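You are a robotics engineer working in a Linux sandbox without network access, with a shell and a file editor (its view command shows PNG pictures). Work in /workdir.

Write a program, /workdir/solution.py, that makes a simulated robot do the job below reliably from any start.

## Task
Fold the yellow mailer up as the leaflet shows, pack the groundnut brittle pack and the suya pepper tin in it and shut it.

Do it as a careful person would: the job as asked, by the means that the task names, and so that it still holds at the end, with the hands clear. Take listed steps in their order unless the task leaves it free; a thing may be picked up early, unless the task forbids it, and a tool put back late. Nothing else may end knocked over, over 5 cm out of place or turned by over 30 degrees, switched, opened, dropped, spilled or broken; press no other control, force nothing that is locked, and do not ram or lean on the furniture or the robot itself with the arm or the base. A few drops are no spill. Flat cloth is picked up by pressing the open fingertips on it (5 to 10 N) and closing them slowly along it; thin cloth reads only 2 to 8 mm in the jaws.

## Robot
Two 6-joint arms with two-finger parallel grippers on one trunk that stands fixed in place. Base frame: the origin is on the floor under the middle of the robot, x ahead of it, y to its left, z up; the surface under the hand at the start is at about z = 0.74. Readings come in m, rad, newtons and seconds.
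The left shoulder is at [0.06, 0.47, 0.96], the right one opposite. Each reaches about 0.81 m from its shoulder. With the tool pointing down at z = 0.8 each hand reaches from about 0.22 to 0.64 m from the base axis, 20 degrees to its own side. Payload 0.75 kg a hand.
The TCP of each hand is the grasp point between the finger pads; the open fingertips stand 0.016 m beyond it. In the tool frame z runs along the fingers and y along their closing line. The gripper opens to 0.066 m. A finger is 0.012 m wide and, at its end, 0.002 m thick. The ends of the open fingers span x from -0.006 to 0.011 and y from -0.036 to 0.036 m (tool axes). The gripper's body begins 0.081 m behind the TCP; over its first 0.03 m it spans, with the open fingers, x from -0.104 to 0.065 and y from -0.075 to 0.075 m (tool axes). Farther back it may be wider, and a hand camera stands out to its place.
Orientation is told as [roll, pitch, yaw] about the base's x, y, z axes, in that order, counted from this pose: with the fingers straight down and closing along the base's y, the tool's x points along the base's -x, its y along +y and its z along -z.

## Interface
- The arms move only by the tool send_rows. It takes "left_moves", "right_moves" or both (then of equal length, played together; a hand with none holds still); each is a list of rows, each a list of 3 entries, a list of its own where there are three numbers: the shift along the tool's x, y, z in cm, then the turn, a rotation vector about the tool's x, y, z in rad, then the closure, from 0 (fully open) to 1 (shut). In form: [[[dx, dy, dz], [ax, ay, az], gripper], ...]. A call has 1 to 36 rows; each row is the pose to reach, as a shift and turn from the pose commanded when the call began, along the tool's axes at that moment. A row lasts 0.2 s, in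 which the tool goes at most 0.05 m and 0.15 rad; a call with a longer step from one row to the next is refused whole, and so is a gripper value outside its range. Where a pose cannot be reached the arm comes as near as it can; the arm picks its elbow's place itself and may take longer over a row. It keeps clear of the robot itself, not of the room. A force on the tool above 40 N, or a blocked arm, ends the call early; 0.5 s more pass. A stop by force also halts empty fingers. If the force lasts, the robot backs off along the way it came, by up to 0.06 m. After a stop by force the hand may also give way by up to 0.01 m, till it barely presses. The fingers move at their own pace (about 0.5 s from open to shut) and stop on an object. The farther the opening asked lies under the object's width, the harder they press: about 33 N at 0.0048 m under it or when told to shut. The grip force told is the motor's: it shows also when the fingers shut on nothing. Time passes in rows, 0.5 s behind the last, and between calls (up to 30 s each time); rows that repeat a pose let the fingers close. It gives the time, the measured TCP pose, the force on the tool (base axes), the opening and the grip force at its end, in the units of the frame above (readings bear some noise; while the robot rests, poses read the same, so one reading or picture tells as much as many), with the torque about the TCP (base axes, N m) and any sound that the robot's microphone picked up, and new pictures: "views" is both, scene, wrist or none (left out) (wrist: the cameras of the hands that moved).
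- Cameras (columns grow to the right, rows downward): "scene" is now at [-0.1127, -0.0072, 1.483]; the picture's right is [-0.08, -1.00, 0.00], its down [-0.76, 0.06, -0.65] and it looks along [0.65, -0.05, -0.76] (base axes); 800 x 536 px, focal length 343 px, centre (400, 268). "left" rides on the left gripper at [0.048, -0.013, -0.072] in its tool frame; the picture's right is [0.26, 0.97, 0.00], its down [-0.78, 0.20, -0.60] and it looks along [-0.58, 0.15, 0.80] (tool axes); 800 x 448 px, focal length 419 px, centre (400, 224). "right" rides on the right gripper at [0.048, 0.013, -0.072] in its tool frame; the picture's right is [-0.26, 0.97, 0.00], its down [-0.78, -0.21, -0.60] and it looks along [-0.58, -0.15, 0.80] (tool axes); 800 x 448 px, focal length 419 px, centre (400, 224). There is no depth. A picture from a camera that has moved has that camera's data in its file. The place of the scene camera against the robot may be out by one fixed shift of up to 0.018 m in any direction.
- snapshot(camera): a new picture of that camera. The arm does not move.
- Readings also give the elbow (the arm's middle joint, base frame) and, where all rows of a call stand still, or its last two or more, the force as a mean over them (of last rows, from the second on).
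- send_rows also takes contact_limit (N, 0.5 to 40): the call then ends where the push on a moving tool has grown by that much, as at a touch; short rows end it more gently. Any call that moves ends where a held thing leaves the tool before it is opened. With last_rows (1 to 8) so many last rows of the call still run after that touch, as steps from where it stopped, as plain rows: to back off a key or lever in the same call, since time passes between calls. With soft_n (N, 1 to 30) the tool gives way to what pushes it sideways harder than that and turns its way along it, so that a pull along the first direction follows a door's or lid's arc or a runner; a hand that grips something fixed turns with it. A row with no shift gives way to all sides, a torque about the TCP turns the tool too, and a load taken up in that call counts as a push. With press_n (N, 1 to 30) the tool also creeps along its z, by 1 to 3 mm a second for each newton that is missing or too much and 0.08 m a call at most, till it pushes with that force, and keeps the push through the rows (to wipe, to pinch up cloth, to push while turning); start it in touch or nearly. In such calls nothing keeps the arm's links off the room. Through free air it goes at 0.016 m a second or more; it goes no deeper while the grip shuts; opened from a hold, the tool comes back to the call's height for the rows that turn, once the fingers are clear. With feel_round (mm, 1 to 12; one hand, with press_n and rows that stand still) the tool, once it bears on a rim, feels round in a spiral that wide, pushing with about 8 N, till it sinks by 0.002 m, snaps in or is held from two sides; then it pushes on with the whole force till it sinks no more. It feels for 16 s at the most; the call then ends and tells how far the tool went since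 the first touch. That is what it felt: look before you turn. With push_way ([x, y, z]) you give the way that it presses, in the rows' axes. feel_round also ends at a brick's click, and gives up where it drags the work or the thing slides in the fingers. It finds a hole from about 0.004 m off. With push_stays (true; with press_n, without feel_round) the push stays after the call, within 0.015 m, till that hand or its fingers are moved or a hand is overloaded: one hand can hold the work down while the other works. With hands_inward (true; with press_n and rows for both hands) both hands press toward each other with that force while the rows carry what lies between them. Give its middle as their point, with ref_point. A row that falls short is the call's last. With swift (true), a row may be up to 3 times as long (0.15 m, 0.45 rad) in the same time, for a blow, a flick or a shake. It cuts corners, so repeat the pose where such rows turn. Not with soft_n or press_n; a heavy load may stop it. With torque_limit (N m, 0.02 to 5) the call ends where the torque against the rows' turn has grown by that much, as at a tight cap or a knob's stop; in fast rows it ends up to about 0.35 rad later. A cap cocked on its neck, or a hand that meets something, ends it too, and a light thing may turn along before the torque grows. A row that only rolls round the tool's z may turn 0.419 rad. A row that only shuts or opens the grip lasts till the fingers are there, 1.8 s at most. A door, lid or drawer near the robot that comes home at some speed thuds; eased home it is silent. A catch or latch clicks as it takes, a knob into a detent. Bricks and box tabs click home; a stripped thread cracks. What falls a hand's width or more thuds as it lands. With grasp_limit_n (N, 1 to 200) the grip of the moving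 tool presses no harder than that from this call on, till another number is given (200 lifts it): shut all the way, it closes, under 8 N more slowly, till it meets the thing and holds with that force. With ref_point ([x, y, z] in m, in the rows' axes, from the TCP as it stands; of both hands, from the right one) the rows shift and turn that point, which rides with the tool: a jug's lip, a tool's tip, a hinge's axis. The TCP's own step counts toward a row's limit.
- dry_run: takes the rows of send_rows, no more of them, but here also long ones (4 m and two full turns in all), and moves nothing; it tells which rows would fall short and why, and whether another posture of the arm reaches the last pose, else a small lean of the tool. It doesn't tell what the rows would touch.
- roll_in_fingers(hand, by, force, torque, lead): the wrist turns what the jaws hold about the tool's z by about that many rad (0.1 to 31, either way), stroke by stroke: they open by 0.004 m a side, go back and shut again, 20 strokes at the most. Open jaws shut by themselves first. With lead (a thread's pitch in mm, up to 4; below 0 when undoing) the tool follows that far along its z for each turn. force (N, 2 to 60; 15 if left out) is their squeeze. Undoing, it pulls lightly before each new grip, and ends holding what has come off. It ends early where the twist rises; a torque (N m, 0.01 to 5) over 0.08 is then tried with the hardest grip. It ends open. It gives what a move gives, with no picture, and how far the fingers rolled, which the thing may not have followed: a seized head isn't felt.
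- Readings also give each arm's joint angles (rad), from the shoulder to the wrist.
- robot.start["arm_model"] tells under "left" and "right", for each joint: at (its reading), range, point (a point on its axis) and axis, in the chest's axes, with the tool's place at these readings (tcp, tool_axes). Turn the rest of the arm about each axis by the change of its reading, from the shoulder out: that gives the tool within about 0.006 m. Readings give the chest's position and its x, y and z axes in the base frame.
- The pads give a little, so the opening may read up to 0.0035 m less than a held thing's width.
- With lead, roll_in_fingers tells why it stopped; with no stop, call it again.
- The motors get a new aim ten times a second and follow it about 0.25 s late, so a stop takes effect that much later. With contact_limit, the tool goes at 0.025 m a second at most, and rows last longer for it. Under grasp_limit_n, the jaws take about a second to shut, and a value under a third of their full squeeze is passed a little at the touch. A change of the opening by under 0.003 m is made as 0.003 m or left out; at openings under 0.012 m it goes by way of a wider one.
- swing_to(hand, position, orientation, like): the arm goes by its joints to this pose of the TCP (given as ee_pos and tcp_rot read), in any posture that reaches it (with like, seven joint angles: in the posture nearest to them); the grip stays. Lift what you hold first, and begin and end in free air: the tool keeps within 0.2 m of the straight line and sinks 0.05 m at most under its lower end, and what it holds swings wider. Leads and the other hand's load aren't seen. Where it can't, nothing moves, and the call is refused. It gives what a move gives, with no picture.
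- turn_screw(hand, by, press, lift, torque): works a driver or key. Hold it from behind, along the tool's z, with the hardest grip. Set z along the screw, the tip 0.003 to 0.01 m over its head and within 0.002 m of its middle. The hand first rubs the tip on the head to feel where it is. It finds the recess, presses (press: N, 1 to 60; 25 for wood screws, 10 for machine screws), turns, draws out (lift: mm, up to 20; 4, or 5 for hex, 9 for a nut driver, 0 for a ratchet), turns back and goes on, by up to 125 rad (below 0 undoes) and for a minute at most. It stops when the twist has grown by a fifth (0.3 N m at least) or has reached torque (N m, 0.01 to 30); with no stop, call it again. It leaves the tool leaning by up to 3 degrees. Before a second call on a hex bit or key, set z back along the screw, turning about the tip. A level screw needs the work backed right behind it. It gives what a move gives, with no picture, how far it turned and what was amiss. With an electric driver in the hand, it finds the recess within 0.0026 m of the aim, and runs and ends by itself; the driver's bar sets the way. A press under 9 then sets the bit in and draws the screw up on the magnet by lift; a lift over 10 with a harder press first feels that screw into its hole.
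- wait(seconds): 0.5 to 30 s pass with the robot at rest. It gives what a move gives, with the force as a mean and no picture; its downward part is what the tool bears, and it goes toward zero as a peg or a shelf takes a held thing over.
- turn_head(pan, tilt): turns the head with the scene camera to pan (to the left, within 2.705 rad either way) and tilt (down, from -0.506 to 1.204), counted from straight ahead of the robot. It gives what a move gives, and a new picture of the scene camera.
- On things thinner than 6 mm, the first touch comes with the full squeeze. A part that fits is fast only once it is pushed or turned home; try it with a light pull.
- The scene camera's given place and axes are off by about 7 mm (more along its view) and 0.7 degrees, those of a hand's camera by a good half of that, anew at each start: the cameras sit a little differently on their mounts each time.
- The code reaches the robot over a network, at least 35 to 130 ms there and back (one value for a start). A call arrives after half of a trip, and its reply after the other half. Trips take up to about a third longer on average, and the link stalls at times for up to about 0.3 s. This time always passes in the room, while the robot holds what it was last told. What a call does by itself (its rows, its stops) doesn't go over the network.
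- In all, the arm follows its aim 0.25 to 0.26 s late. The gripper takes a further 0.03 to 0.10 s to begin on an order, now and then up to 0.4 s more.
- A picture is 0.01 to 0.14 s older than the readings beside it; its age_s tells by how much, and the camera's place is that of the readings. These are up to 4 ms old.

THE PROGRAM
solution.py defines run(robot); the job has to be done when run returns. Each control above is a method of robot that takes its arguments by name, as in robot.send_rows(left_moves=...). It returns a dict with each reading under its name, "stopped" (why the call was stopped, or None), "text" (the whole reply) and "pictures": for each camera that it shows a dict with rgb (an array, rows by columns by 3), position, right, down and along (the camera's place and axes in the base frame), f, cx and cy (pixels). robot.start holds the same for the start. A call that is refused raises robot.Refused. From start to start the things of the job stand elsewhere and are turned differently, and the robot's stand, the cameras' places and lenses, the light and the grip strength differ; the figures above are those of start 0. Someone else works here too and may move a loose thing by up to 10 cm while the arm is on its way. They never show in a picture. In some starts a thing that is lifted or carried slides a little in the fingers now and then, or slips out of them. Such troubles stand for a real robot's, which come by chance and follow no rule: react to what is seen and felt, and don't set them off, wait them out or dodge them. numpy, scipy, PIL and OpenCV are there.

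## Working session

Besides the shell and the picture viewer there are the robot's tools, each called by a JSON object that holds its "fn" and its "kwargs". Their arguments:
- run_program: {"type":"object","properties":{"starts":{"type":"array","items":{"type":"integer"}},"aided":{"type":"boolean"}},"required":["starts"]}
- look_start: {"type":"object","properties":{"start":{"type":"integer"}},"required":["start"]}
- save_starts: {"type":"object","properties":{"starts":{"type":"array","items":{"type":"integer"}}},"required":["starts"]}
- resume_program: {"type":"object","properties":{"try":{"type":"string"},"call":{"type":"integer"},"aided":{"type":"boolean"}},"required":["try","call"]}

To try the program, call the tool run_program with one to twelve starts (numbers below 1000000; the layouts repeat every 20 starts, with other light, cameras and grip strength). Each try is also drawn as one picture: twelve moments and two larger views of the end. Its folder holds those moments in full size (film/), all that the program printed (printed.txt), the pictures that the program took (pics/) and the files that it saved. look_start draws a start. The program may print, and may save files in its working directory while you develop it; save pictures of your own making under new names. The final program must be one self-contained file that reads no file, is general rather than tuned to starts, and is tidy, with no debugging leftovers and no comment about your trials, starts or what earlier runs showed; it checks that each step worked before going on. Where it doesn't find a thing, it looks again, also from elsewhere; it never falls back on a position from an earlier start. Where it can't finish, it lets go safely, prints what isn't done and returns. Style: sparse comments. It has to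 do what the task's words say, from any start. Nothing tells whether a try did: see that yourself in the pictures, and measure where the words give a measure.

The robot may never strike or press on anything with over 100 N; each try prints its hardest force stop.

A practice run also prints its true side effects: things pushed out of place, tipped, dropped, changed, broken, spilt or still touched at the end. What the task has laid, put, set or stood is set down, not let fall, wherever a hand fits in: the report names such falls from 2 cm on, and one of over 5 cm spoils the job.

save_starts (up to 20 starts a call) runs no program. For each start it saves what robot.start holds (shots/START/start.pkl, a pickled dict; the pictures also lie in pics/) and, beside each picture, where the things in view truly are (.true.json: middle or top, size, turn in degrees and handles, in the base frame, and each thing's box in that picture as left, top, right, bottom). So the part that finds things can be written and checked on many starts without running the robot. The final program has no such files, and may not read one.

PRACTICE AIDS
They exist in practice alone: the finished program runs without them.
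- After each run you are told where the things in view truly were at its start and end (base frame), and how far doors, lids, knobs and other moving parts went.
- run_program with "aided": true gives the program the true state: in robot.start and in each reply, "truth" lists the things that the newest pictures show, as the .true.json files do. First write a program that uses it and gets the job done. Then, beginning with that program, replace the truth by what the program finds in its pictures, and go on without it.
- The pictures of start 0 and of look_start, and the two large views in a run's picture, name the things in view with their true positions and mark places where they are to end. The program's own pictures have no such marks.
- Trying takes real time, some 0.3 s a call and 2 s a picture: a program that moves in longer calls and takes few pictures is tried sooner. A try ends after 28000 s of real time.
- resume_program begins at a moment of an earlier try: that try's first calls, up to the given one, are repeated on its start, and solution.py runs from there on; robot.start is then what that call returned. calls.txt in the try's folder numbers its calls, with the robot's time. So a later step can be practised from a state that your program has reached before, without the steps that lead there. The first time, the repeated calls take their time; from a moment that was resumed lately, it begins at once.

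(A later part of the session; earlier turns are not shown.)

```bash
cd /workdir && cat src/a_core.py
```

```text
"""Folds the mailer, packs the tin and the pack, and shuts it. Lengths are in mm, angles mostly in degrees."""
import re
from contextlib import suppress
from copy import copy
from functools import partial
from itertools import product

import cv2
import numpy as np
from scipy.ndimage import map_coordinates
from scipy.optimize import least_squares
from scipy.spatial.transform import Rotation

TABLE = 740.0
CARD = 3.0
JOINTS = [0, 1, 3, 4, 5, 6]
DOWN = np.diag([-1.0, 1.0, -1.0])
X, Y, Z = np.eye(3)


class Failed(Exception):
    """The job cannot go on."""


class Stopped(Exception):
    """A step went wrong and has to be begun anew."""


def vec(*a):
    return np.array(a, float)


def unit(v):
    return np.asarray(v, float) / np.linalg.norm(v)


def rotm(v):
    return cv2.Rodrigues(np.asarray(v, float))[0]


def rotv(R):
    return Rotation.from_matrix(R).as_rotvec()


def turn(axis, degrees):
    return rotm(np.radians(degrees) * unit(axis))


def sin(degrees):
    return np.sin(np.radians(degrees))


def cos(degrees):
    return np.cos(np.radians(degrees))


def tan(degrees):
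    return np.tan(np.radians(degrees))


def nearest_rotation(M):
    u, _, v = np.linalg.svd(np.array(M, float))
    return u @ v


def axes(z, y):
    """Tool orientation with the fingers along z and their closing line as near to y as that allows."""
    z = unit(z)
    y = unit(y - z * np.dot(y, z))
    return np.column_stack([np.cross(y, z), y, z])


# ---------------------------------------------------------------- arms

TIP = vec(3, 0, 16)
OPEN_WIDTH = 66.0
STIFFNESS = vec(80, 280, 350, 55, 80, 14)
POSTURE = vec(0.5, -0.1, 2.1, 0, 1.2, -0.3)


class Arm:
    """One arm: its kinematics, its calibration and what it was last told."""

    def __init__(self, name, start):
        model = start["arm_model"][name]
        chest = vec(0, 0, start["chest position"][2]) * 1000
        self.name = name
        self.side = 1 if name == "left" else -1
        self.at = vec(*model["at"])[JOINTS]
        self.limits = np.array(model["range"])[JOINTS]
        self.points = np.array(model["point"])[JOINTS] * 1000 + chest
        self.axes = np.array([unit(a) for a in np.array(model["axis"])[JOINTS]])
        self.tool = vec(*model["tcp"]) * 1000 + chest, nearest_rotation(np.array(model["tool_axes"]).T)
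        self.offset = np.zeros(6)
        self.rest_pose = vec(330, 330 * self.side, 930), turn(Z, -45 * self.side) @ DOWN
        self.finger = 0
        self.grip = 0.0
        self.lean = np.zeros(6)
        self.read(start)
        self.told, self.q, self.load = self.reading, self.joints, np.zeros(3)
        cam = start["pictures"][name]
        p, R = self.told
        self.mount = (nearest_rotation([cam["right"], cam["down"], cam["along"]]) @ R,
                      R.T @ (vec(*cam["position"]) * 1000 - p))

    def read(self, reply):
        self.joints = vec(*reply[self.name + "_joint angles"])[JOINTS]
        self.reading = (vec(*reply[self.name + "_ee_pos"]) * 1000,
                        Rotation.from_euler("xyz", reply[self.name + "_tcp_rot"]).as_matrix() @ DOWN)
        self.width = reply[self.name + "_gripper_width"] * 1000

    @property
    def holds(self):
        return self.grip > 0.99 and self.width > 30

    def choose_finger(self, R, direction):
        """Works from now on with the finger that lies this way when the tool stands as R."""
        self.finger = np.sign(direction @ R[:, 1])

    def give_way(self):
        """After a stop the robot holds the pose that it has got to."""
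        self.q, self.lean = self.joints + self.offset, np.zeros(6)
        self.told = self.order(self.q, np.zeros(3))
        return self.told

    def chain(self, q):
        R, t, points, spins = np.eye(3), np.zeros(3), [], []
        for axis, point, angle in zip(self.axes, self.points, q - self.at):
            points.append(R @ point + t)
            spins.append(R @ axis)
            Q = rotm(axis * angle)
            R, t = R @ Q, R @ (point - Q @ point) + t
        return R @ self.tool[0] + t, R @ self.tool[1], np.array(points), np.array(spins)

    def solve(self, p, R, q):
        q = np.array(q, float)
        for _ in range(40):
            p1, R1, points, spins = self.chain(q)
            miss = np.r_[p - p1, 200 * rotv(R @ R1.T)]
            if np.abs(miss).max() < 0.02:
                break
            J = np.r_[np.cross(spins, p1 - points).T, 200 * spins.T]
            step = np.linalg.solve(J.T @ J + np.eye(6), J.T @ miss)
            q += step * min(1, 0.4 / np.abs(step).max())
        return q

    def tip(self, grip=None):
        """The working point in the tool's frame: the tip of one finger, or the middle between both."""
        return TIP + self.finger * (1 - (self.grip if grip is None else grip)) * OPEN_WIDTH / 2 * Y

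    def pose(self, q=None):
        """Where the working point and the tool are at these true joint angles (as measured, if left out)."""
        p, R = self.chain(self.joints + self.offset if q is None else q)[:2]
        return p + R @ self.tip(), R

    @property
    def aim(self):
        return self.pose(self.q)

    def reach(self, p, R):
        """How far the wrist is from the shoulder with the fingertips at p."""
        return np.linalg.norm(p - 216 * R[:, 2] - self.points[1])

    def misread(self, p):
        """How far the hand, when it stands upright over p, is from where the robot takes it to be."""
        q = self.solve(p, DOWN, POSTURE)
        (p, R), (read_p, read_R) = self.chain(q)[:2], self.chain(q - self.offset)[:2]
        return p - read_p - 100 * (R - read_R)[:, 2]

    def slanted(self, p):
        """Fingers down at p, leaning toward the arm's own side as far as the reach asks for."""
        out = (p - self.points[0]) * [1, 1, 0]
        lean = np.clip((np.linalg.norm(out) - 490) / 4, 20, 42)
        return axes(-unit(unit(-out) + Y * self.side) * sin(lean) - Z * cos(lean), Y)

    def oriented(self, heading, along, across):
        """Fingers down, the camera toward heading (from ahead to the arm's side), leaning along and across that."""
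        d = vec(cos(heading), self.side * sin(heading), 0)
        z = -(Z + tan(along) * d + tan(across) * np.cross(Z, d))
        return axes(z, np.cross(z, d))

    def camera(self, joints):
        p, R = self.chain(joints + self.offset)[:2]
        return self.mount[0] @ R.T, p + R @ self.mount[1]

    def order(self, q, load):
        """The pose to command so that the soft joints come to q and press with the given force."""
        p, R, points, spins = self.chain(q)
        lever = lambda j, c: np.cross(spins[j], c - points[j])[2] / 1000
        play = vec(.002, .003 + .025 * abs(lever(1, points[4])), .008, .003, .0035, .003)
        sag = -vec(0, .042 * lever(1, points[4]), .033 * lever(2, points[4]), .05 * lever(3, p), .012 * lever(4, p), 0)
        self.lean = np.clip(self.lean + (q - self.q) / (0.25 * play), -1, 1)
        self.q, self.load = q, load
        torque = np.cross(spins, p + R @ TIP - points) @ load / 1000
        return self.chain(q - self.offset + play * self.lean - sag + torque / STIFFNESS)[:2]

    def row(self, p, R, grip):
        """A commanded pose as the robot takes it: counted from the last one."""
        p0, R0 = self.told
        return [(R0.T @ (p - p0) / 10).tolist(), rotv(R0.T @ R).tolist(), grip]


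class To:
    """A waypoint; what is left out stays as it was."""

    def __init__(self, p=None, R=None, grip=None, load=None):
        self.values = p, R, grip, load


def within_limits(rows):
    """Splits the steps that are too long for one row. Each arm's list begins with the pose that it has now."""
    out = {arm: [] for arm in rows}
    for i in range(1, min(map(len, rows.values()))):
        steps = {arm: (r[i][0] - r[i - 1][0], rotv(r[i][1] @ r[i - 1][1].T), r[i][2] - r[i - 1][2])
                 for arm, r in rows.items()}
        count = 1 + int(max(max(np.linalg.norm(shift) / 49.5, np.linalg.norm(spin) / 0.149)
                            for shift, spin, _ in steps.values()))
        for arm, (shift, spin, closing) in steps.items():
            p, R, grip = rows[arm][i - 1]
            out[arm] += [(p + f * shift, rotm(f * spin) @ R, float(np.clip(grip + f * closing, 0, 1)))
                         for f in np.arange(1, count + 1) / count]
    return out


class Rig:
    """Both arms and the calls that move them."""

    def __init__(self, robot):
        self.robot = robot
        self.left, self.right = self.arms = Arm("left", robot.start), Arm("right", robot.start)
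        self.reply, self.pictures, self.clicks = robot.start, {}, 0

    def take(self, reply):
        self.reply, self.pictures = reply, dict(reply.get("pictures") or {})
        self.clicks += str(reply.get("heard")).count("click")
        for arm in self.arms:
            arm.read(reply)

    def swing(self, arm, p, R):
        """Goes to a pose by the joints, which also makes the commanded pose known again after a stop."""
        q = arm.solve(p - R @ arm.tip(), R, POSTURE)
        told = arm.chain(q - arm.offset)[:2]
        self.take(self.robot.swing_to(hand=arm.name, position=(told[0] / 1000).tolist(),
                                      like=np.insert(q, 2, 0).tolist(),
                                      orientation=Rotation.from_matrix(told[1] @ DOWN).as_euler("xyz").tolist()))
        arm.told, arm.q, arm.lean, arm.load = told, q, np.zeros(6), np.zeros(3)
        LOG.note(self, [arm])  #DBG

    def free_poses(self, arm, poses):
        """How many of these poses, each with its load, the robot would go through before its own body is in the way."""
        model = copy(arm)
        rows = [model.row(*model.order(model.solve(p - R @ arm.tip(), R, model.q), load), arm.grip)
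                for p, R, load in poses]
        short = re.search(r"fall short: row (\d+)", self.robot.dry_run(**{arm.name + "_moves": rows})["text"])
        return int(short[1]) - 1 if short else len(poses)

    def wait(self, seconds):
        if seconds:
            self.take(self.robot.wait(seconds=seconds))

    def move(self, paths, step=25.0, swivel=6.5, rest=0, views="none", **options):
        """Leads the arms together through their waypoints, at so many mm and degrees a row."""
        rows = {arm: [] for arm in paths}
        now = {arm: (*arm.aim, arm.grip, arm.load) for arm in paths}
        for i in range(max(map(len, paths.values()))):
            goal = {arm: tuple(old if new is None else new for old, new in zip(now[arm], path[i].values))
                    if i < len(path) else now[arm] for arm, path in paths.items()}
            spin = {arm: rotv(goal[arm][1] @ now[arm][1].T) for arm in paths}
            count = 1
            for arm in paths:
                angle = np.linalg.norm(spin[arm])
                way = np.linalg.norm(goal[arm][0] - now[arm][0]) + angle * np.linalg.norm(arm.tip())
                way += abs(goal[arm][2] - now[arm][2]) * 25
                way += np.linalg.norm(goal[arm][3] - now[arm][3]) * 2
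                count = max(count, int(np.ceil(max(way / step, np.degrees(angle) / swivel) - 1e-3)))
            for arm in paths:
                for f in np.arange(1, count + 1) / count:
                    p, grip, load = (now[arm][k] + f * (goal[arm][k] - now[arm][k]) for k in (0, 2, 3))
                    R = rotm(spin[arm] * f) @ now[arm][1]
                    q = arm.solve(p - R @ arm.tip(grip), R, arm.q)
                    LOG.reach(arm, q, p - R @ arm.tip(grip), R, grip)  #DBG
                    rows[arm].append((*arm.order(q, load), float(np.clip(grip, 0, 1))))
            now = goal
        self.play({arm: rows[arm] + rows[arm][-1:] * rest for arm in paths}, views, **options)

    def play(self, rows, views, **options):
        """Sends commanded poses. Card that slides off an open, pushing hand stops a call too, but is no mishap."""
        rows = within_limits({arm: [(*arm.told, arm.grip)] + rows[arm] for arm in rows})
        total = min(map(len, rows.values()))
        for first in range(0, total, 36):
            moves = {}
            for arm in rows:
                moves[arm.name + "_moves"] = [arm.row(*row) for row in rows[arm][first:first + 36]]
                *arm.told, arm.grip = rows[arm][first:first + 36][-1]
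            if first + 36 >= total and views != "none":
                options["views"] = views
            self.take(self.robot.send_rows(**moves, **options))
            LOG.note(self, list(rows))  #DBG
            stop = self.reply["stopped"]
            slid = re.search(r"row (\d+) \((left|right) hand\): the held thing left", stop or "")
            if slid:
                held = {arm: rows.get(arm, [(*arm.told, arm.grip)] * total) for arm in self.arms}
                remaining = {arm: held[arm][min(first + int(slid[1]), total) - 1:] for arm in self.arms}
                if remaining[getattr(self, slid[2])][0][2] < 0.99:
                    for arm in self.arms:
                        arm.told, arm.grip = copy(arm).give_way(), remaining[arm][0][2]
                    return self.play(remaining, views)
            short = [arm for arm in rows if re.search(arm.name + r" hand out of reach.*short by (?!0\.0 m)",
                                                      self.reply["text"])]
            if stop or short:
                for arm in self.arms if stop else short:
                    arm.give_way()
                raise Stopped(stop or "out of reach")

    def go(self, arm, *waypoints, **options):
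        self.move({arm: waypoints}, **options)
```

View /workdir/runs/092_start205/film.png

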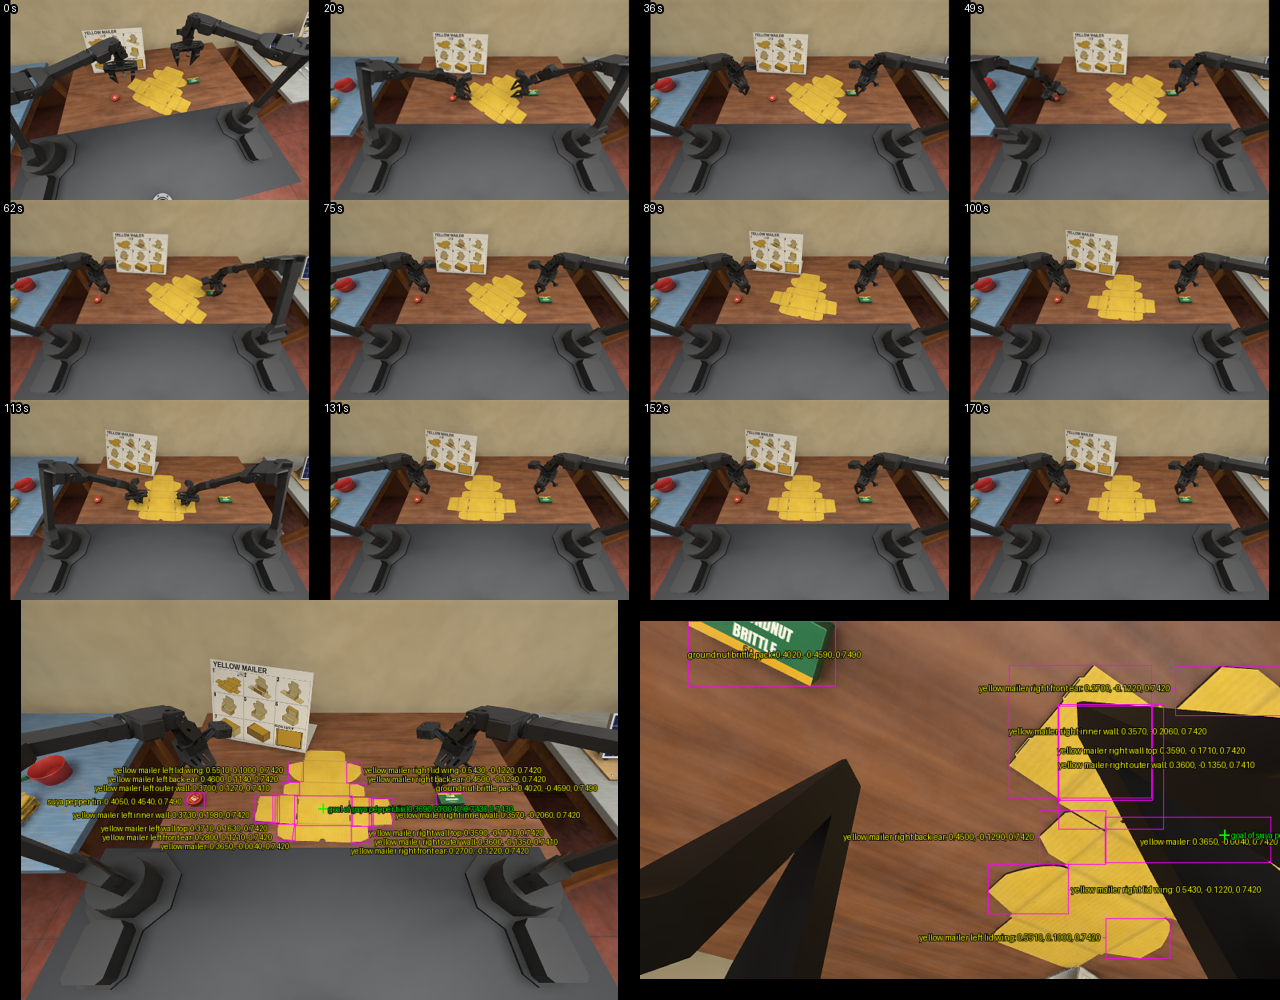

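```bash
cd /workdir && cat src/dbg.py; head -c 1500 runs/092_start205/calls.txt; echo; tail -5 runs/092_start205/calls.txt | cut -c1-300; ls runs/092_start205/pics | head -8; ls runs/092_start205/pics | wc -l; cat runs/092_start205/printed.txt
```

```text
import pickle, base64, os
SHORT={'base':'base','front wall':'F','back wall':'B','lid':'lid','tuck flap':'tuck','left front ear':'lfe','right front ear':'rfe','left back ear':'lbe','right back ear':'rbe','left outer wall':'lo','left wall top':'lt','left inner wall':'li','right outer wall':'ro','right wall top':'rt','right inner wall':'ri','left lid wing':'lw','right lid wing':'rw'}
class Log:
    def __init__(s): s.seen={}; s.f=None; s.place=None; s.n=0; s.tag=''; s.T={}; s.last=''; s.warn=set(); s.A=None; s.H={}; s.gap={}; s.lim=8
    def __call__(s,*a):
        if s.f is None: s.f=open('log.txt','w')
        print(*a,file=s.f); s.f.flush()
    def truth(s,r):
        for t in r.get('truth',[]) or []: s.T[t['name']]=t
        T=s.T; o=''
        if 'yellow mailer' in T:
            m=T['yellow mailer']; o+='M(%d %d %d)y%d t%d '%(*[round(v*1000) for v in m['centre']],m['yaw'],m['tilt'])
        for k,v in SHORT.items():
            if 'yellow mailer '+k in T:
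                a=round(T['yellow mailer '+k]['now'])
                if abs(a-s.seen.get(v,0))>=1: o+='%s=%d '%(v,a); s.seen[v]=a
        h=o.split('t',1)[0]
        if h==s.last: o=o.split(' ',4)[-1]
        s.last=h; return '# '+o if o else ''
    def angles(s): return s.A if s.A is not None else {'base':s.T['yellow mailer']['tilt'] if s.T else 0,**{k[14:]:v['now'] for k,v in s.T.items() if 'now' in v}}
    def clear(s,arm,p,R,grip):
        H={k:s.place.local(v@R.T+p) for k,v in hand_points(arm.side,grip).items()}; s.H[arm.name]=H
        for k,v in gaps(H,s.angles()).items(): s.gap[arm.name[0]+':'+k]=min(v,s.gap.get(arm.name[0]+':'+k,99))
        if len(s.H)==2:
            from scipy.spatial import cKDTree
            a,b=[np.vstack(list(h.values()))[::3] for h in s.H.values()]; s.gap['hands']=min(s.gap.get('hands',99),cKDTree(a).query(b,distance_upper_bound=60)[0].min()-15)
    def reach(s,arm,q,p,R,grip=1.):
        s.grip=grip
        e=np.linalg.norm(arm.chain(q)[0]-p)
        if e>1 or (q<arm.limits[:,0]+.03).any() or (q>arm.limits[:,1]-.05).any() or q[2]<0.3: s.warn.add('REACH %s %.0f %s'%(arm.name,e,np.round(q,1)))
        P=GB@R.T+p
        d=np.hypot(np.maximum(P[:,0]-172,0),np.maximum(P[:,2]-833,0)).min()
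        if d<float(os.environ.get("DK",14)): s.warn.add('DECK %s %.0f'%(arm.name,d))
        if s.place is not None and CLEAR: s.clear(arm,p,R,s.grip)
        if P[:,2].min()<746: s.warn.add('TABLE %s %.0f'%(arm.name,P[:,2].min()-740))
    def note(s,rig,arms):
        s.reply=r=rig.reply; f=lambda v:' '.join('%.0f'%x for x in v)
        fr=sys._getframe(2)
        while fr.f_code.co_name in('go','go2','both','move','play','play2'): fr=fr.f_back
        t='%d %s:%d '%(getattr(rig.robot,'n',0),fr.f_code.co_name,fr.f_lineno-fr.f_code.co_firstlineno)
        s.place=rig.box; B=s.place.R if s.place else np.eye(3); c=s.place.origin if s.place else 0
        for a in arms:
            if fr.f_code.co_name in('rest','survey'): continue
            p=a.pose()[0]; t+='|%s p(%s) e(%s) F(%s) w%.0f '%(a.name[0].upper(),f((p-c)@B),f((p-a.aim[0])@B),f(vec(*r[a.name+'_wrist_force'])@B),a.width)
        if r.get('stopped'): t+='STOP '+str(r['stopped'])[:200]
        ex=[l for l in r['text'].split('\n') if not l.startswith(('left_','right_','clock','chest','head','left joints','right joints','stop'))]
        t+=' '.join('%s=%.0f'%(k,v) for k,v in s.gap.items() if v<(2 if 'fing' in k else s.lim)); s.gap={}
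        if s.warn: t+=' '+' '.join({w[:4]:w for w in sorted(s.warn,reverse=True)}.values()); s.warn=set()
        s(t,' '.join(ex)[:200],s.truth(r))
    def snap(s,job):
        if SNAP: s('snap',s.truth(job.robot.snapshot(camera='scene')))
    def surveyed(s,job):
        s.err=job.box.values-s.true_place().values if s.T else 0*Z
        s('surveyed',job.box.values,'err',s.err,'head',job.head*[1,1,1,57,57,57],[np.degrees(a.offset) for a in job.arms])
    def looked(s,job,found,views,unsure):
        t='  look%d %s'%(len(views),s.fit); s.fit=''
        if s.T: a=s.angles(); pickle.dump((job.box.values,job.angles,unsure,[(v.R,v.t,v.zoom,v.f,v.centre,cv2.imencode('.png',v.rgb)[1]) for v in views],s.true_place().values+s.err,a),open('look_%03d.pkl'%job.robot.n,'wb'))
        if not found: return s(t+'NOTHING')
        P,A=found; t+='(%.0f %.0f %.0f) '%tuple(P.values)
        if s.T:
            d=P.values-s.true_place().values-s.err; t+='d(%.1f %.1f %.1f) '%(*(np.r_[d[:2],0]@P.R)[:2],(d[2]+180)%360-180)
        s(t+' '.join('%s=%.0f'%(SHORT[k],A[k])+('/%.0f'%a[k] if s.T else '') for k in unsure))
    def found(s,good,share,place=None):
        t='  %s %s %s share %.2f '%(sys._getframe(1).f_code.co_name,good.name[-4:],(place or good.place).values.round(),share); m=s.T.get(good.name[4:])
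        if m:
            d=(place or good.place).values-[m['centre'][0]*1000,m['centre'][1]*1000,m['yaw']]-s.err; t+='d(%.1f %.1f %.0f) z%.0f tilt%d'%(d[0],d[1],0 if good.round else (d[2]+90)%180-90,m['centre'][2]*1000-749,m['tilt'])
        s(t)
    def prepare(s,robot):
        if BLOB: Rig.__init__=lambda job,robot: job.__dict__.update(robot=robot,reply=robot.start)
        return robot
    def begin(s,job):
        robot=job.robot; s.err=0*Z
        if BLOB:
            n,st,s.T,s.err=pickle.loads(base64.b64decode(BLOB)); job.__dict__.update(st); job.robot=Counted(robot,n); job.pictures={}; job.__dict__.setdefault('rolled',set()); job.__dict__.setdefault('curled',set()); job.__dict__.setdefault('cameras','scene'); job.angles.setdefault('base',0)
        else: job.robot=Counted(robot); s.truth(robot.start)
        return job
    def mark(s,job,name):
        st={k:v for k,v in job.__dict__.items() if k not in('robot','reply','pictures')}
        if isinstance(job.robot,Counted): pickle.dump((job.robot.n,st,s.T,s.err),open('state_%s.pkl'%name,'wb')); s('== checkpoint',name,'call',job.robot.n,'t',job.reply['clock'],'clicks',job.clicks)
    def side(s,arm,tag):
        if s.T:
            a=s.angles(); o,t,i=[a[arm.name+k] for k in(' outer wall',' wall top',' inner wall')]
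            s('    tab',tag,'w%.1f g%.0f'%(arm.width,s.reply[arm.name+'_gripper_force']),o,t,i,'X %.2f z %.2f'%(98.2+65.1*cos(o)+6.8*cos(o+t)+63.9*cos(o+t+i),1.5+65.1*sin(o)+6.8*sin(o+t)+63.9*sin(o+t+i)-1.7))
    def skip(s,job,number):
        if EXP:
            if not number: experiment(job)
            return True
        if FIRST<number<=LAST+1: s.mark(job,number)
        return not FIRST<=number<=LAST
    def true_place(s):
        m=s.T['yellow mailer']; return Place(m['centre'][0]*1000,m['centre'][1]*1000,m['yaw'])
LOG=Log()
GB=np.array([(x,y,z) for xs,ys,zs in (((-24,24),(-75,75),(-81,-112)),((41,63),(-25,25),(-69,-91)),((-104,-60),(-25,25),(-105,-160))) for x in xs for y in ys for z in zs],float)
np.set_printoptions(precision=2,suppress=True,linewidth=200)


class Counted:
    def __init__(s,robot,n=0): s._r=robot; s.n=n; s.start=robot.start; s.Refused=robot.Refused
    def __getattr__(s,k):
        f=getattr(s._r,k)
        def g(**kw):
            r=f(**kw); s.n+=1
            if k in('snapshot','turn_head'):
                for t in r.get('truth',[]) or []: LOG.T[t['name']]=t
            return r
        return g
import sys,types
def _reg():
    m=types.ModuleType('sol'); sys.modules['sol']=m
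    for k,v in list(globals().items()):
        if isinstance(v,type) and k in ('Arm','Place','Good'): v.__module__='sol'; setattr(m,k,v)



def _box(x,y,z,st=9):
    g=[np.linspace(a,b,max(2,int(abs(b-a)/st)+1)) for a,b in (x,y,z)]
    P=np.stack(np.meshgrid(*g),-1).reshape(-1,3)
    return P[sum((P[:,i]==g[i][0])|(P[:,i]==g[i][-1]) for i in range(3))>0]
_HP={}
def hand_points(side,grip):
    k=(side,round(grip,1))
    if k not in _HP:
        F=[]
        for z in np.arange(6,-81,-6.):
            f=min(1,(16-z)/65); P=_box((-2-22*f,8+18*f),(6*f,2.2+26*f),(z,z),6)+[0,33*(1-k[1]),0]; F+=[P,P*[1,-1,1]]
        _HP[k]={'fing':np.vstack(F),'rail':_box((-24,24),(-75,75),(-112,-81)),'cam':_box((24,63),(-14*side-11,-14*side+11),(-91,-69)),
                'hous':np.r_[_box((-104,-60),(-25,25),(-160,-105)),_box((-60,-24),(-15,15),(-150,-115))],'wrist':_box((-28,28),(-30,30),(-215,-112),14)}
    return _HP[k]
_SD={}
def gaps(H,angles):
    if not _SD:
        for n,pn in PANELS.items():
            m=np.zeros((700,700),np.uint8); cv2.fillPoly(m,[np.int32(np.round(np.array(pn[3])+[350,250]))],1); _SD[n]=cv2.distanceTransform(1-m,cv2.DIST_L2,5)
    out={}
    for n,(R,t) in fold(angles).items():
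        for k,P in H.items():
            Q=(P-t)@R; ij=np.clip(np.int32(Q[:,:2]+[350.5,250.5]),0,699)
            d=np.hypot(_SD[n][ij[:,1],ij[:,0]],np.maximum(abs(Q[:,2]-1.5)-1.5,0)).min()
            if k!='fing' or d<2 and LOG.A is not None: out[k+'/'+SHORT.get(n,n)]=d
    return out
1 1.8 s swing_to
2 3.3 s swing_to
3 4.5 s turn_head
4 7.2 s send_rows
5 9.4 s send_rows
6 12.6 s send_rows
7 17.0 s send_rows
8 19.9 s send_rows
9 23.3 s send_rows
10 27.9 s send_rows
11 30.8 s send_rows
12 31.9 s turn_head
13 35.6 s snapshot
14 35.7 s snapshot
15 35.8 s snapshot
16 38.6 s send_rows
17 40.0 s send_rows
18 42.0 s send_rows
19 45.1 s send_rows
20 48.7 s send_rows
21 50.3 s send_rows
22 52.3 s send_rows
23 53.9 s send_rows
24 56.1 s send_rows
25 56.9 s send_rows
26 56.9 s snapshot
27 58.7 s send_rows
28 60.1 s send_rows
29 62.1 s send_rows
30 65.5 s send_rows
31 67.9 s send_rows
32 69.5 s send_rows
33 71.5 s send_rows
34 73.0 s send_rows
35 74.8 s send_rows
36 75.6 s send_rows
37 75.7 s snapshot
38 78.5 s send_rows
39 80.4 s send_rows
40 85.2 s send_rows
41 86.5 s send_rows
42 88.5 s send_rows
43 91.2 s send_rows
44 93.0 s send_rows
45 96.6 s send_rows
46 98.0 s send_rows
47 100.0 s send_rows
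48 102.5 s send_rows
49 104.5 s send_rows
50 106.9 s send_rows
51 108.3 s send_rows
52 110.3 s send_rows
53 112.8 s send_rows
54 114.7 s send_rows
55 117.1 s send_rows
56 118.5 s send_rows
57 120.7 s send_rows
58 123.3 s send_rows
59 125.2 s send_rows
60 127.6 s send_rows
61 129.1 s send_rows
62 131.1 s send_rows
63 134.1 s send_rows
64 135.9 s send_rows
65 138.3 s send_rows
66 139.7 s send_rows
67 141.7 s send_rows
68 144.2 s send_rows
69 146.0 s send_rows
70 148.4 s send_rows
71 149.8 s send_rows
72 151.8 s send_rows
73 154.3 s send_rows
74 156.1 s send_rows
75 158.5 s se
80 165.4 s swing_to
81 167.0 s send_rows
82 168.0 s send_rows
83 168.8 s swing_to
84 169.6 s send_rows
000_left.json
000_left.png
000_right.json
000_right.png
000_scene.json
000_scene.png
003_scene.json
003_scene.png
88
Could not lay the blank straight: it did not work in 8 tries. Not done: lay the blank straight; raise the front wall; fold the ears in; raise the back wall and roll one side in; roll the other side in; pack the goods; fold the lid's wings and flap and shut it.
```

View /workdir/runs/092_start206/film.png

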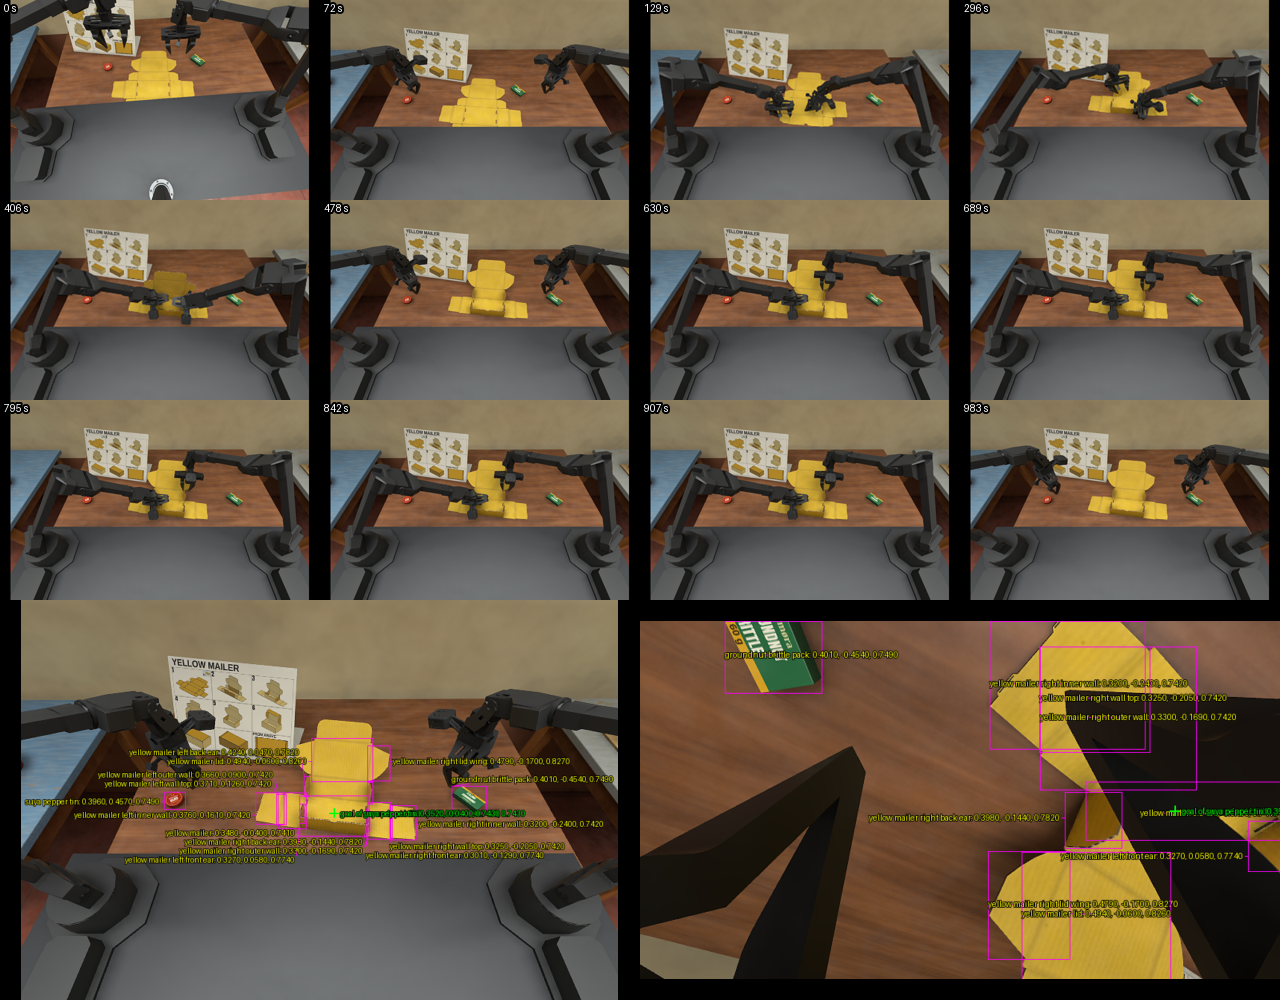

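View /workdir/runs/092_start200/film.png

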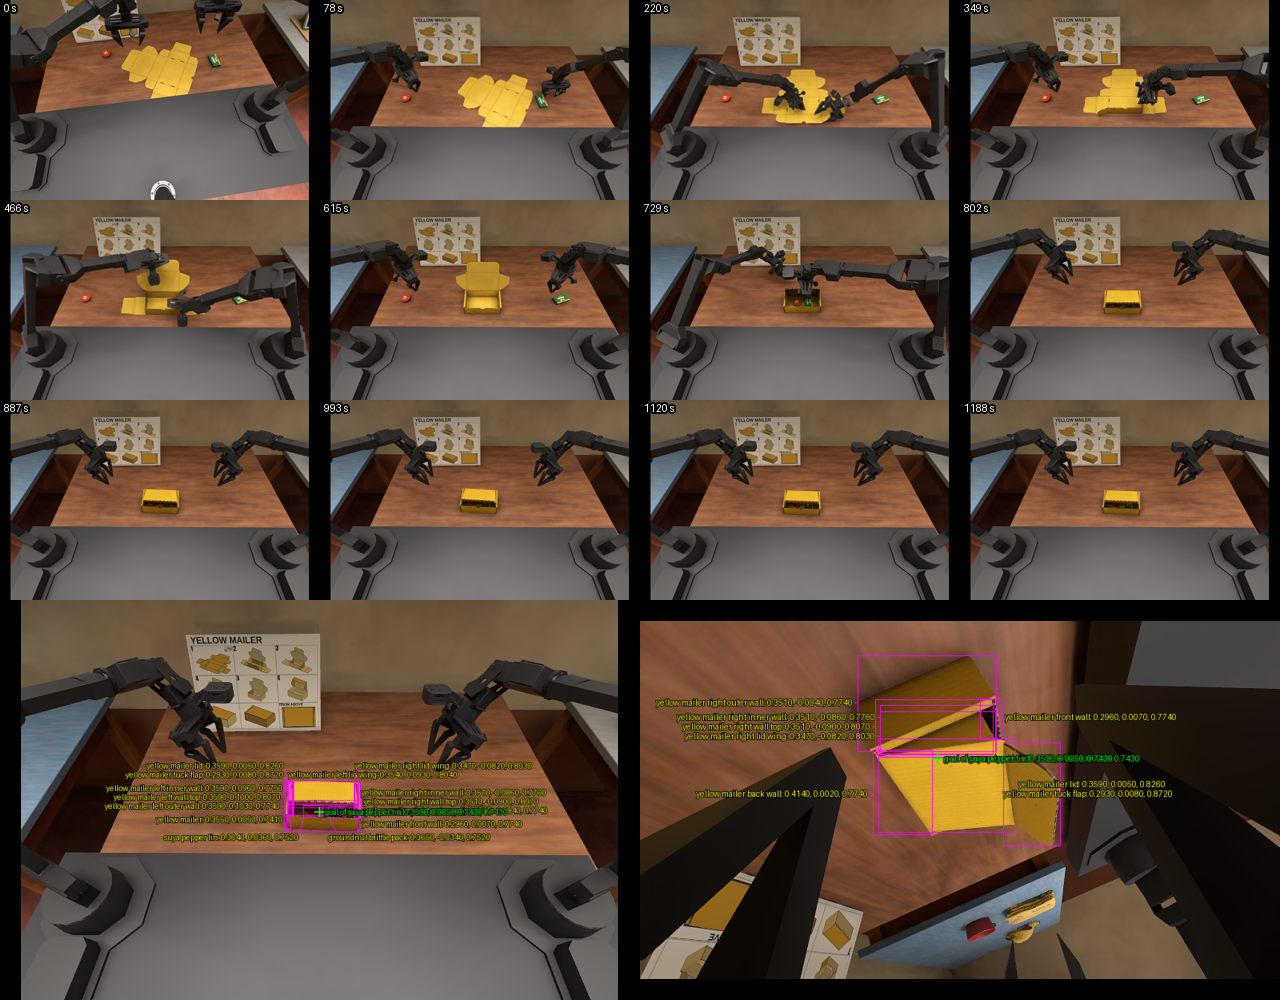

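```bash
cd /workdir && SNAP=0 python3 mk.py 0 8 && cat lg sm.py
```

```text
2007 lines
#!/bin/bash
R=$(ls -d /workdir/runs/* | tail -1); [ -n "$1" ] && R=$(ls -d /workdir/runs/$1* | tail -1)
grep -v '^left [0-9]\|^right [0-9]\|^snap *$\|^[0-9]* rest:3 *$' $R/log.txt | grep -v '^[0-9]* withdraw[^#]*$' | sed 's/\(r[0-9]* q[0-9.]* o[0-9.]* \)\+\(r[0-9]* q\)/..\2/g' | cut -c1-${2:-230}; grep -i -A12 traceback $R/printed.txt
# sm.py prefix : one line per stage (calls, sequence of steps, stops), for each run with this prefix
import sys,glob,re
KEY={'slide:':'slide','take_up:6':'take','pry_front_ear':'pry','raise_front_wall:18':'spat','crease_front_wall:11':'over','clamp_front_wall:4':'clamp','raise_back_wall:13':'grab','raise_side:1':'rs','roll_side:5':'roll','shift_tray':'shift','fold_wings':'wings','fold_tuck':'tuck','tuck_in':'in'}
for R in sorted(glob.glob('/workdir/runs/%s*'%sys.argv[1])):
    o=R.split('/')[-1]+' '; seq=[]; last=None
    for l in open(R+'/log.txt'):
        m=re.match(r'\d+ (\w+):(\d+)',l)
        if m:
            f=m.group(1)
            if f!=last and f in('slide','take_up','pry_front_ear','crease_front_wall','clamp_front_wall','raise_back_wall','scoop_side','roll_side','shift_tray','fold_wings','fold_tuck','tuck_in','raise_front_wall','seat_tabs','pry_side','carry','lift_lid','press_lid'):
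                seq.append({'take_up':'T','slide':'S','pry_front_ear':'pry','crease_front_wall':'over','clamp_front_wall':'ears','raise_back_wall':'back','scoop_side':'scoop','raise_front_wall':'spat','roll_side':'roll','seat_tabs':'seat','shift_tray':'shift','fold_wings':'wings','fold_tuck':'tuck','tuck_in':'in','pry_side':'ps'}.get(f,f))
            if f not in('nod','pinch_card','hold_shut'): last=f
        if l.startswith('STOPPED'): seq.append('[!%s]'%l[8:38].strip())
        if l.startswith('FAILED'): seq.append('FAILED')
        m=re.match(r'== checkpoint (\d+) call (\d+)',l)
        if m: seq.append('|%s@%s'%m.groups())
        if 'NOTHING' in l: seq.append('<none>')
        m=re.search(r'look\d .*r(-?\d+) q([\d.]+) o\S+ \(.*?\) d\((\S+) (\S+) (\S+)\)(.*)',l)
        if m:
            if max(abs(float(m.group(3))),abs(float(m.group(4))))>5 or float(m.group(2))<.6: seq.append('<q%s d%s,%s>'%m.group(2,3,4))
    print(o+' '.join(seq))
```

{"fn": "run_program", "kwargs": {"starts": [200,205,206], "aided": true}}

```text
start 200: the program ran to its end; ended at 761 s after 272 calls; force stops 0; side effects: none; picture: runs/093_start200/film.png
truly, at the start (base frame, m): yellow mailer middle [0.38, -0.142, 0.741], turned -28.0 degrees; groundnut brittle pack middle [0.423, -0.402, 0.749], turned 6.0 degrees; yellow mailer inside top [0.382, -0.139, 0.743], turned -28.0 degrees; suya pepper tin middle [0.564, 0.239, 0.749], turned -50.0 degrees; yellow mailer left lid wing middle [0.368, 0.07, 0.741], turned to 0.0 degrees (shut 90.0, open 0.0); yellow mailer left back ear middle [0.316, -0.006, 0.741], turned to 0.0 degrees (shut 90.0, open 0.0); yellow mailer lid middle [0.465, 0.018, 0.741], turned to -0.0 degrees (shut 90.0, open 0.0); yellow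 mailer back wall middle [0.423, -0.061, 0.741], turned to -0.0 degrees (shut 90.0, open 0.0); yellow mailer left outer wall middle [0.265, -0.081, 0.741], turned to -0.0 degrees (shut 90.0, open 0.0); yellow mailer tuck flap middle [0.506, 0.094, 0.741], turned to -0.0 degrees (shut 90.0, open 0.0); yellow mailer left wall top middle [0.233, -0.064, 0.741], turned to 0.0 degrees (shut 90.0, open 0.0); yellow mailer front wall middle [0.338, -0.223, 0.741], turned to 0.0 degrees (shut 90.0, open 0.0); yellow mailer left inner wall middle [0.202, -0.048, 0.741], turned to 0.0 degrees (shut 90.0, open 0.0); yellow mailer right front ear middle [0.445, -0.279, 0.741], turned to -0.0 degrees (shut 90.0, open 0.0); yellow mailer left front ear middle [0.231, -0.165, 0.741], turned to -0.0 degrees (shut 90.0, open 0.0); yellow mailer right lid wing middle [0.564, -0.034, 0.741], turned to 0.0 degrees (shut 90.0, open 0.0)
truly, at the end (base frame, m): yellow mailer left wall top middle [0.37, 0.095, 0.807], turned to 82.5 degrees (shut 90.0, open 0.0); yellow mailer right wall top middle [0.373, -0.095, 0.807], turned to 80.7 degrees (shut 90.0, open 0.0); yellow mailer left outer wall middle [0.37, 0.099, 0.774], turned to 89.6 degrees (shut 90.0, open 0.0); yellow mailer left lid wing middle [0.371, 0.088, 0.78], turned to 89.1 degrees (shut 90.0, open 0.0); yellow mailer right outer wall middle [0.373, -0.098, 0.774], turned to 89.6 degrees (shut 90.0, open 0.0); yellow mailer left inner wall middle [0.37, 0.092, 0.775], turned to 96.8 degrees (shut 90.0, open 0.0); yellow mailer right lid wing middle [0.374, -0.087, 0.78], turned to 89.1 degrees (shut 90.0, open 0.0); yellow mailer right inner wall middle [0.373, -0.091, 0.776], turned to 98.6 degrees (shut 90.0, open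 0.0); yellow mailer lid middle [0.372, 0.0, 0.804], turned to 91.3 degrees (shut 90.0, open 0.0); yellow mailer front wall middle [0.312, -0.001, 0.774], turned to 89.4 degrees (shut 90.0, open 0.0); yellow mailer tuck flap middle [0.315, -0.001, 0.773], turned to 88.3 degrees (shut 90.0, open 0.0); yellow mailer back wall middle [0.43, 0.001, 0.774], turned to 91.0 degrees (shut 90.0, open 0.0)
truly, parts that move: yellow mailer left lid wing turns from 90 (shut) to 0 (open) degrees: 0 at the start, -3.4 to 90.3 on the way, 89.1 at the end; yellow mailer left back ear turns from 90 (shut) to 0 (open) degrees: 0 at the start, 0 to 166.9 on the way, 89.5 at the end; yellow mailer lid turns from 90 (shut) to 0 (open) degrees: -0 at the start, -34.9 to 91.3 on the way, 91.3 at the end; yellow mailer back wall turns from 90 (shut) to 0 (open) degrees: -0 at the start, -0 to 92.3 on the way, 91 at the end; yellow mailer left outer wall turns from 90 (shut) to 0 (open) degrees: -0 at the start, -0 to 90.4 on the way, 89.6 at the end; yellow mailer tuck flap turns from 90 (shut) to 0 (open) degrees: -0 at the start, -3.6 to 128.8 on the way, 88.3 at the end; yellow mailer left wall top turns from 90 (shut) to 0 (open) degrees: 0 at the start, 0 to 98.3 on the way, 82.5 at the end; yellow mailer front wall turns from 90 (shut) to 0 (open) degrees: 0 at the start, 0 to 150.1 on the way, 89.4 at the end
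The mailer is folded, packed and shut.

start 205: the program ran to its end; ended at 738 s after 272 calls; force stops 0; side effects: none; picture: runs/093_start205/film.png
truly, at the start (base frame, m): yellow mailer middle [0.396, -0.092, 0.741], turned -130.0 degrees; groundnut brittle pack middle [0.464, -0.383, 0.749], turned 91.0 degrees; yellow mailer inside top [0.399, -0.095, 0.743], turned -130.0 degrees; suya pepper tin middle [0.417, 0.206, 0.749], turned 48.0 degrees; yellow mailer left front ear middle [0.405, 0.059, 0.741], turned to -0.0 degrees (shut 90.0, open 0.0); yellow mailer front wall middle [0.326, -0.034, 0.741], turned to 0.0 degrees (shut 90.0, open 0.0); yellow mailer left outer wall middle [0.48, 0.008, 0.741], turned to -0.0 degrees (shut 90.0, open 0.0); yellow mailer left wall top middle [0.503, 0.036, 0.741], turned to 0.0 degrees (shut 90.0, open 0.0); yellow mailer right back ear middle [0.387, -0.243, 0.741], turned to 0.0 degrees (shut 90.0, open 0.0); yellow mailer right outer wall middle [0.312, -0.193, 0.741], turned to -0.0 degrees (shut 90.0, open 0.0); yellow mailer right wall top middle [0.289, -0.22, 0.741], turned to 0.0 degrees (shut 90.0, open 0.0); yellow mailer left inner wall middle [0.526, 0.063, 0.741], turned to 0.0 degrees (shut 90.0, open 0.0); yellow mailer right inner wall middle [0.266, -0.247, 0.741], turned to 0.0 degrees (shut 90.0, open 0.0); yellow mailer right lid wing middle [0.464, -0.294, 0.741], turned to 0.0 degrees (shut 90.0, open 0.0); yellow mailer back wall middle [0.466, -0.151, 0.741], turned to -0.0 degrees (shut 90.0, open 0.0); yellow mailer right front ear middle [0.249, -0.127, 0.741], turned to -0.0 degrees (shut 90.0, open 0.0)
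truly, at the end (base frame, m): yellow mailer left wall top middle [0.375, 0.091, 0.807], turned to 83.9 degrees (shut 90.0, open 0.0); yellow mailer right wall top middle [0.382, -0.099, 0.807], turned to 80.3 degrees (shut 90.0, open 0.0); yellow mailer left outer wall middle [0.375, 0.095, 0.774], turned to 89.6 degrees (shut 90.0, open 0.0); yellow mailer left lid wing middle [0.376, 0.084, 0.78], turned to 89.1 degrees (shut 90.0, open 0.0); yellow mailer right outer wall middle [0.382, -0.102, 0.774], turned to 89.7 degrees (shut 90.0, open 0.0); yellow mailer left inner wall middle [0.375, 0.088, 0.775], turned to 95.5 degrees (shut 90.0, open 0.0); yellow mailer right lid wing middle [0.382, -0.091, 0.78], turned to 89.1 degrees (shut 90.0, open 0.0); yellow mailer right inner wall middle [0.381, -0.095, 0.776], turned to 99.0 degrees (shut 90.0, open 0.0); yellow mailer lid middle [0.379, -0.004, 0.804], turned to 91.3 degrees (shut 90.0, open 0.0); yellow mailer front wall middle [0.319, -0.006, 0.774], turned to 89.4 degrees (shut 90.0, open 0.0); yellow mailer tuck flap middle [0.322, -0.006, 0.773], turned to 88.3 degrees (shut 90.0, open 0.0); yellow mailer back wall middle [0.437, -0.002, 0.774], turned to 91.0 degrees (shut 90.0, open 0.0)
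truly, parts that move: yellow mailer left front ear turns from 90 (shut) to 0 (open) degrees: -0 at the start, -21.5 to 170.5 on the way, 89.5 at the end; yellow mailer front wall turns from 90 (shut) to 0 (open) degrees: 0 at the start, 0 to 145.7 on the way, 89.4 at the end; yellow mailer left outer wall turns from 90 (shut) to 0 (open) degrees: -0 at the start, -0 to 90.4 on the way, 89.6 at the end; yellow mailer left wall top turns from 90 (shut) to 0 (open) degrees: 0 at the start, 0 to 98.2 on the way, 83.9 at the end; yellow mailer right back ear turns from 90 (shut) to 0 (open) degrees: 0 at the start, 0 to 168.2 on the way, 89.5 at the end; yellow mailer right outer wall turns from 90 (shut) to 0 (open) degrees: -0 at the start, -0.1 to 90.4 on the way, 89.7 at the end; yellow mailer right wall top turns from 90 (shut) to 0 (open) degrees: 0 at the start, 0 to 98.4 on the way, 80.3 at the end; yellow mailer left inner wall turns from 90 (shut) to 0 (open) degrees: 0 at the start, -0.1 to 105.5 on the way, 95.5 at the end
The mailer is folded, packed and shut.

start 206: the program ran to its end; ended at 955 s after 365 calls; force stops 0; side effects: none; picture: runs/093_start206/film.png
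truly, at the start (base frame, m): yellow mailer middle [0.289, 0.003, 0.741], turned -95.0 degrees; groundnut brittle pack middle [0.474, -0.292, 0.749], turned 38.0 degrees; yellow mailer inside top [0.293, 0.003, 0.743], turned -95.0 degrees; suya pepper tin middle [0.467, 0.274, 0.749], turned 111.0 degrees; yellow mailer right back ear middle [0.369, -0.125, 0.741], turned to 0.0 degrees (shut 90.0, open 0.0); yellow mailer right outer wall middle [0.278, -0.127, 0.741], turned to -0.0 degrees (shut 90.0, open 0.0); yellow mailer right wall top middle [0.276, -0.163, 0.741], turned to 0.0 degrees (shut 90.0, open 0.0); yellow mailer right inner wall middle [0.273, -0.198, 0.741], turned to 0.0 degrees (shut 90.0, open 0.0); yellow mailer back wall middle [0.381, -0.004, 0.741], turned to -0.0 degrees (shut 90.0, open 0.0); yellow mailer right lid wing middle [0.461, -0.122, 0.741], turned to 0.0 degrees (shut 90.0, open 0.0); yellow mailer lid middle [0.47, -0.012, 0.741], turned to -0.0 degrees (shut 90.0, open 0.0); yellow mailer front wall middle [0.198, 0.011, 0.741], turned to 0.0 degrees (shut 90.0, open 0.0); yellow mailer left outer wall middle [0.3, 0.134, 0.741], turned to -0.0 degrees (shut 90.0, open 0.0); yellow mailer left wall top middle [0.303, 0.17, 0.741], turned to 0.0 degrees (shut 90.0, open 0.0); yellow mailer left inner wall middle [0.306, 0.205, 0.741], turned to 0.0 degrees (shut 90.0, open 0.0); yellow mailer left back ear middle [0.389, 0.117, 0.741], turned to 0.0 degrees (shut 90.0, open 0.0)
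truly, at the end (base frame, m): yellow mailer middle [0.346, -0.039, 0.742], turned -98.0 degrees; groundnut brittle pack middle [0.4, -0.455, 0.749], turned 38.0 degrees; yellow mailer inside top [0.35, -0.039, 0.743], turned -98.0 degrees; suya pepper tin middle [0.397, 0.457, 0.749], turned 121.0 degrees; yellow mailer right inner wall middle [0.318, -0.239, 0.742], turned to 0.0 degrees (shut 90.0, open 0.0); yellow mailer right wall top middle [0.323, -0.204, 0.742], turned to 0.3 degrees (shut 90.0, open 0.0); yellow mailer right lid wing middle [0.482, -0.17, 0.821], turned to 0.2 degrees (shut 90.0, open 0.0); yellow mailer right back ear middle [0.398, -0.143, 0.782], turned to 87.8 degrees (shut 90.0, open 0.0); yellow mailer right outer wall middle [0.328, -0.168, 0.741], turned to -0.0 degrees (shut 90.0, open 0.0); yellow mailer right front ear middle [0.3, -0.128, 0.774], turned to 90.5 degrees (shut 90.0, open 0.0); yellow mailer left inner wall middle [0.375, 0.161, 0.742], turned to 0.0 degrees (shut 90.0, open 0.0); yellow mailer left wall top middle [0.37, 0.126, 0.742], turned to -0.0 degrees (shut 90.0, open 0.0); yellow mailer left outer wall middle [0.365, 0.091, 0.742], turned to 0.0 degrees (shut 90.0, open 0.0); yellow mailer left front ear middle [0.326, 0.06, 0.774], turned to 89.8 degrees (shut 90.0, open 0.0); yellow mailer lid middle [0.498, -0.06, 0.82], turned to -0.0 degrees (shut 90.0, open 0.0); yellow mailer left back ear middle [0.425, 0.047, 0.782], turned to 88.0 degrees (shut 90.0, open 0.0)
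truly, parts that move: yellow mailer right back ear turns from 90 (shut) to 0 (open) degrees: 0 at the start, 0 to 167.6 on the way, 87.8 at the end; yellow mailer right outer wall turns from 90 (shut) to 0 (open) degrees: -0 at the start, -0 to 0.2 on the way, -0 at the end; yellow mailer right wall top turns from 90 (shut) to 0 (open) degrees: 0 at the start, -0.1 to 0.3 on the way, 0.3 at the end; yellow mailer right inner wall turns from 90 (shut) to 0 (open) degrees: 0 at the start, 0 to 0.1 on the way, 0 at the end; yellow mailer back wall turns from 90 (shut) to 0 (open) degrees: -0 at the start, -0.1 to 92.3 on the way, 40.1 at the end; yellow mailer right lid wing turns from 90 (shut) to 0 (open) degrees: 0 at the start, 0 to 0.2 on the way, 0.2 at the end; yellow mailer lid turns from 90 (shut) to 0 (open) degrees: -0 at the start, -0 to -0 on the way, -0 at the end; yellow mailer front wall turns from 90 (shut) to 0 (open) degrees: 0 at the start, 0 to 149.4 on the way, 87.7 at the end
Could not raise the back wall and roll one side in: it did not work in 4 tries. Not done: raise the back wall and roll one side in; roll the other side in; pack the goods; fold the lid's wings and flap and shut it.
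```

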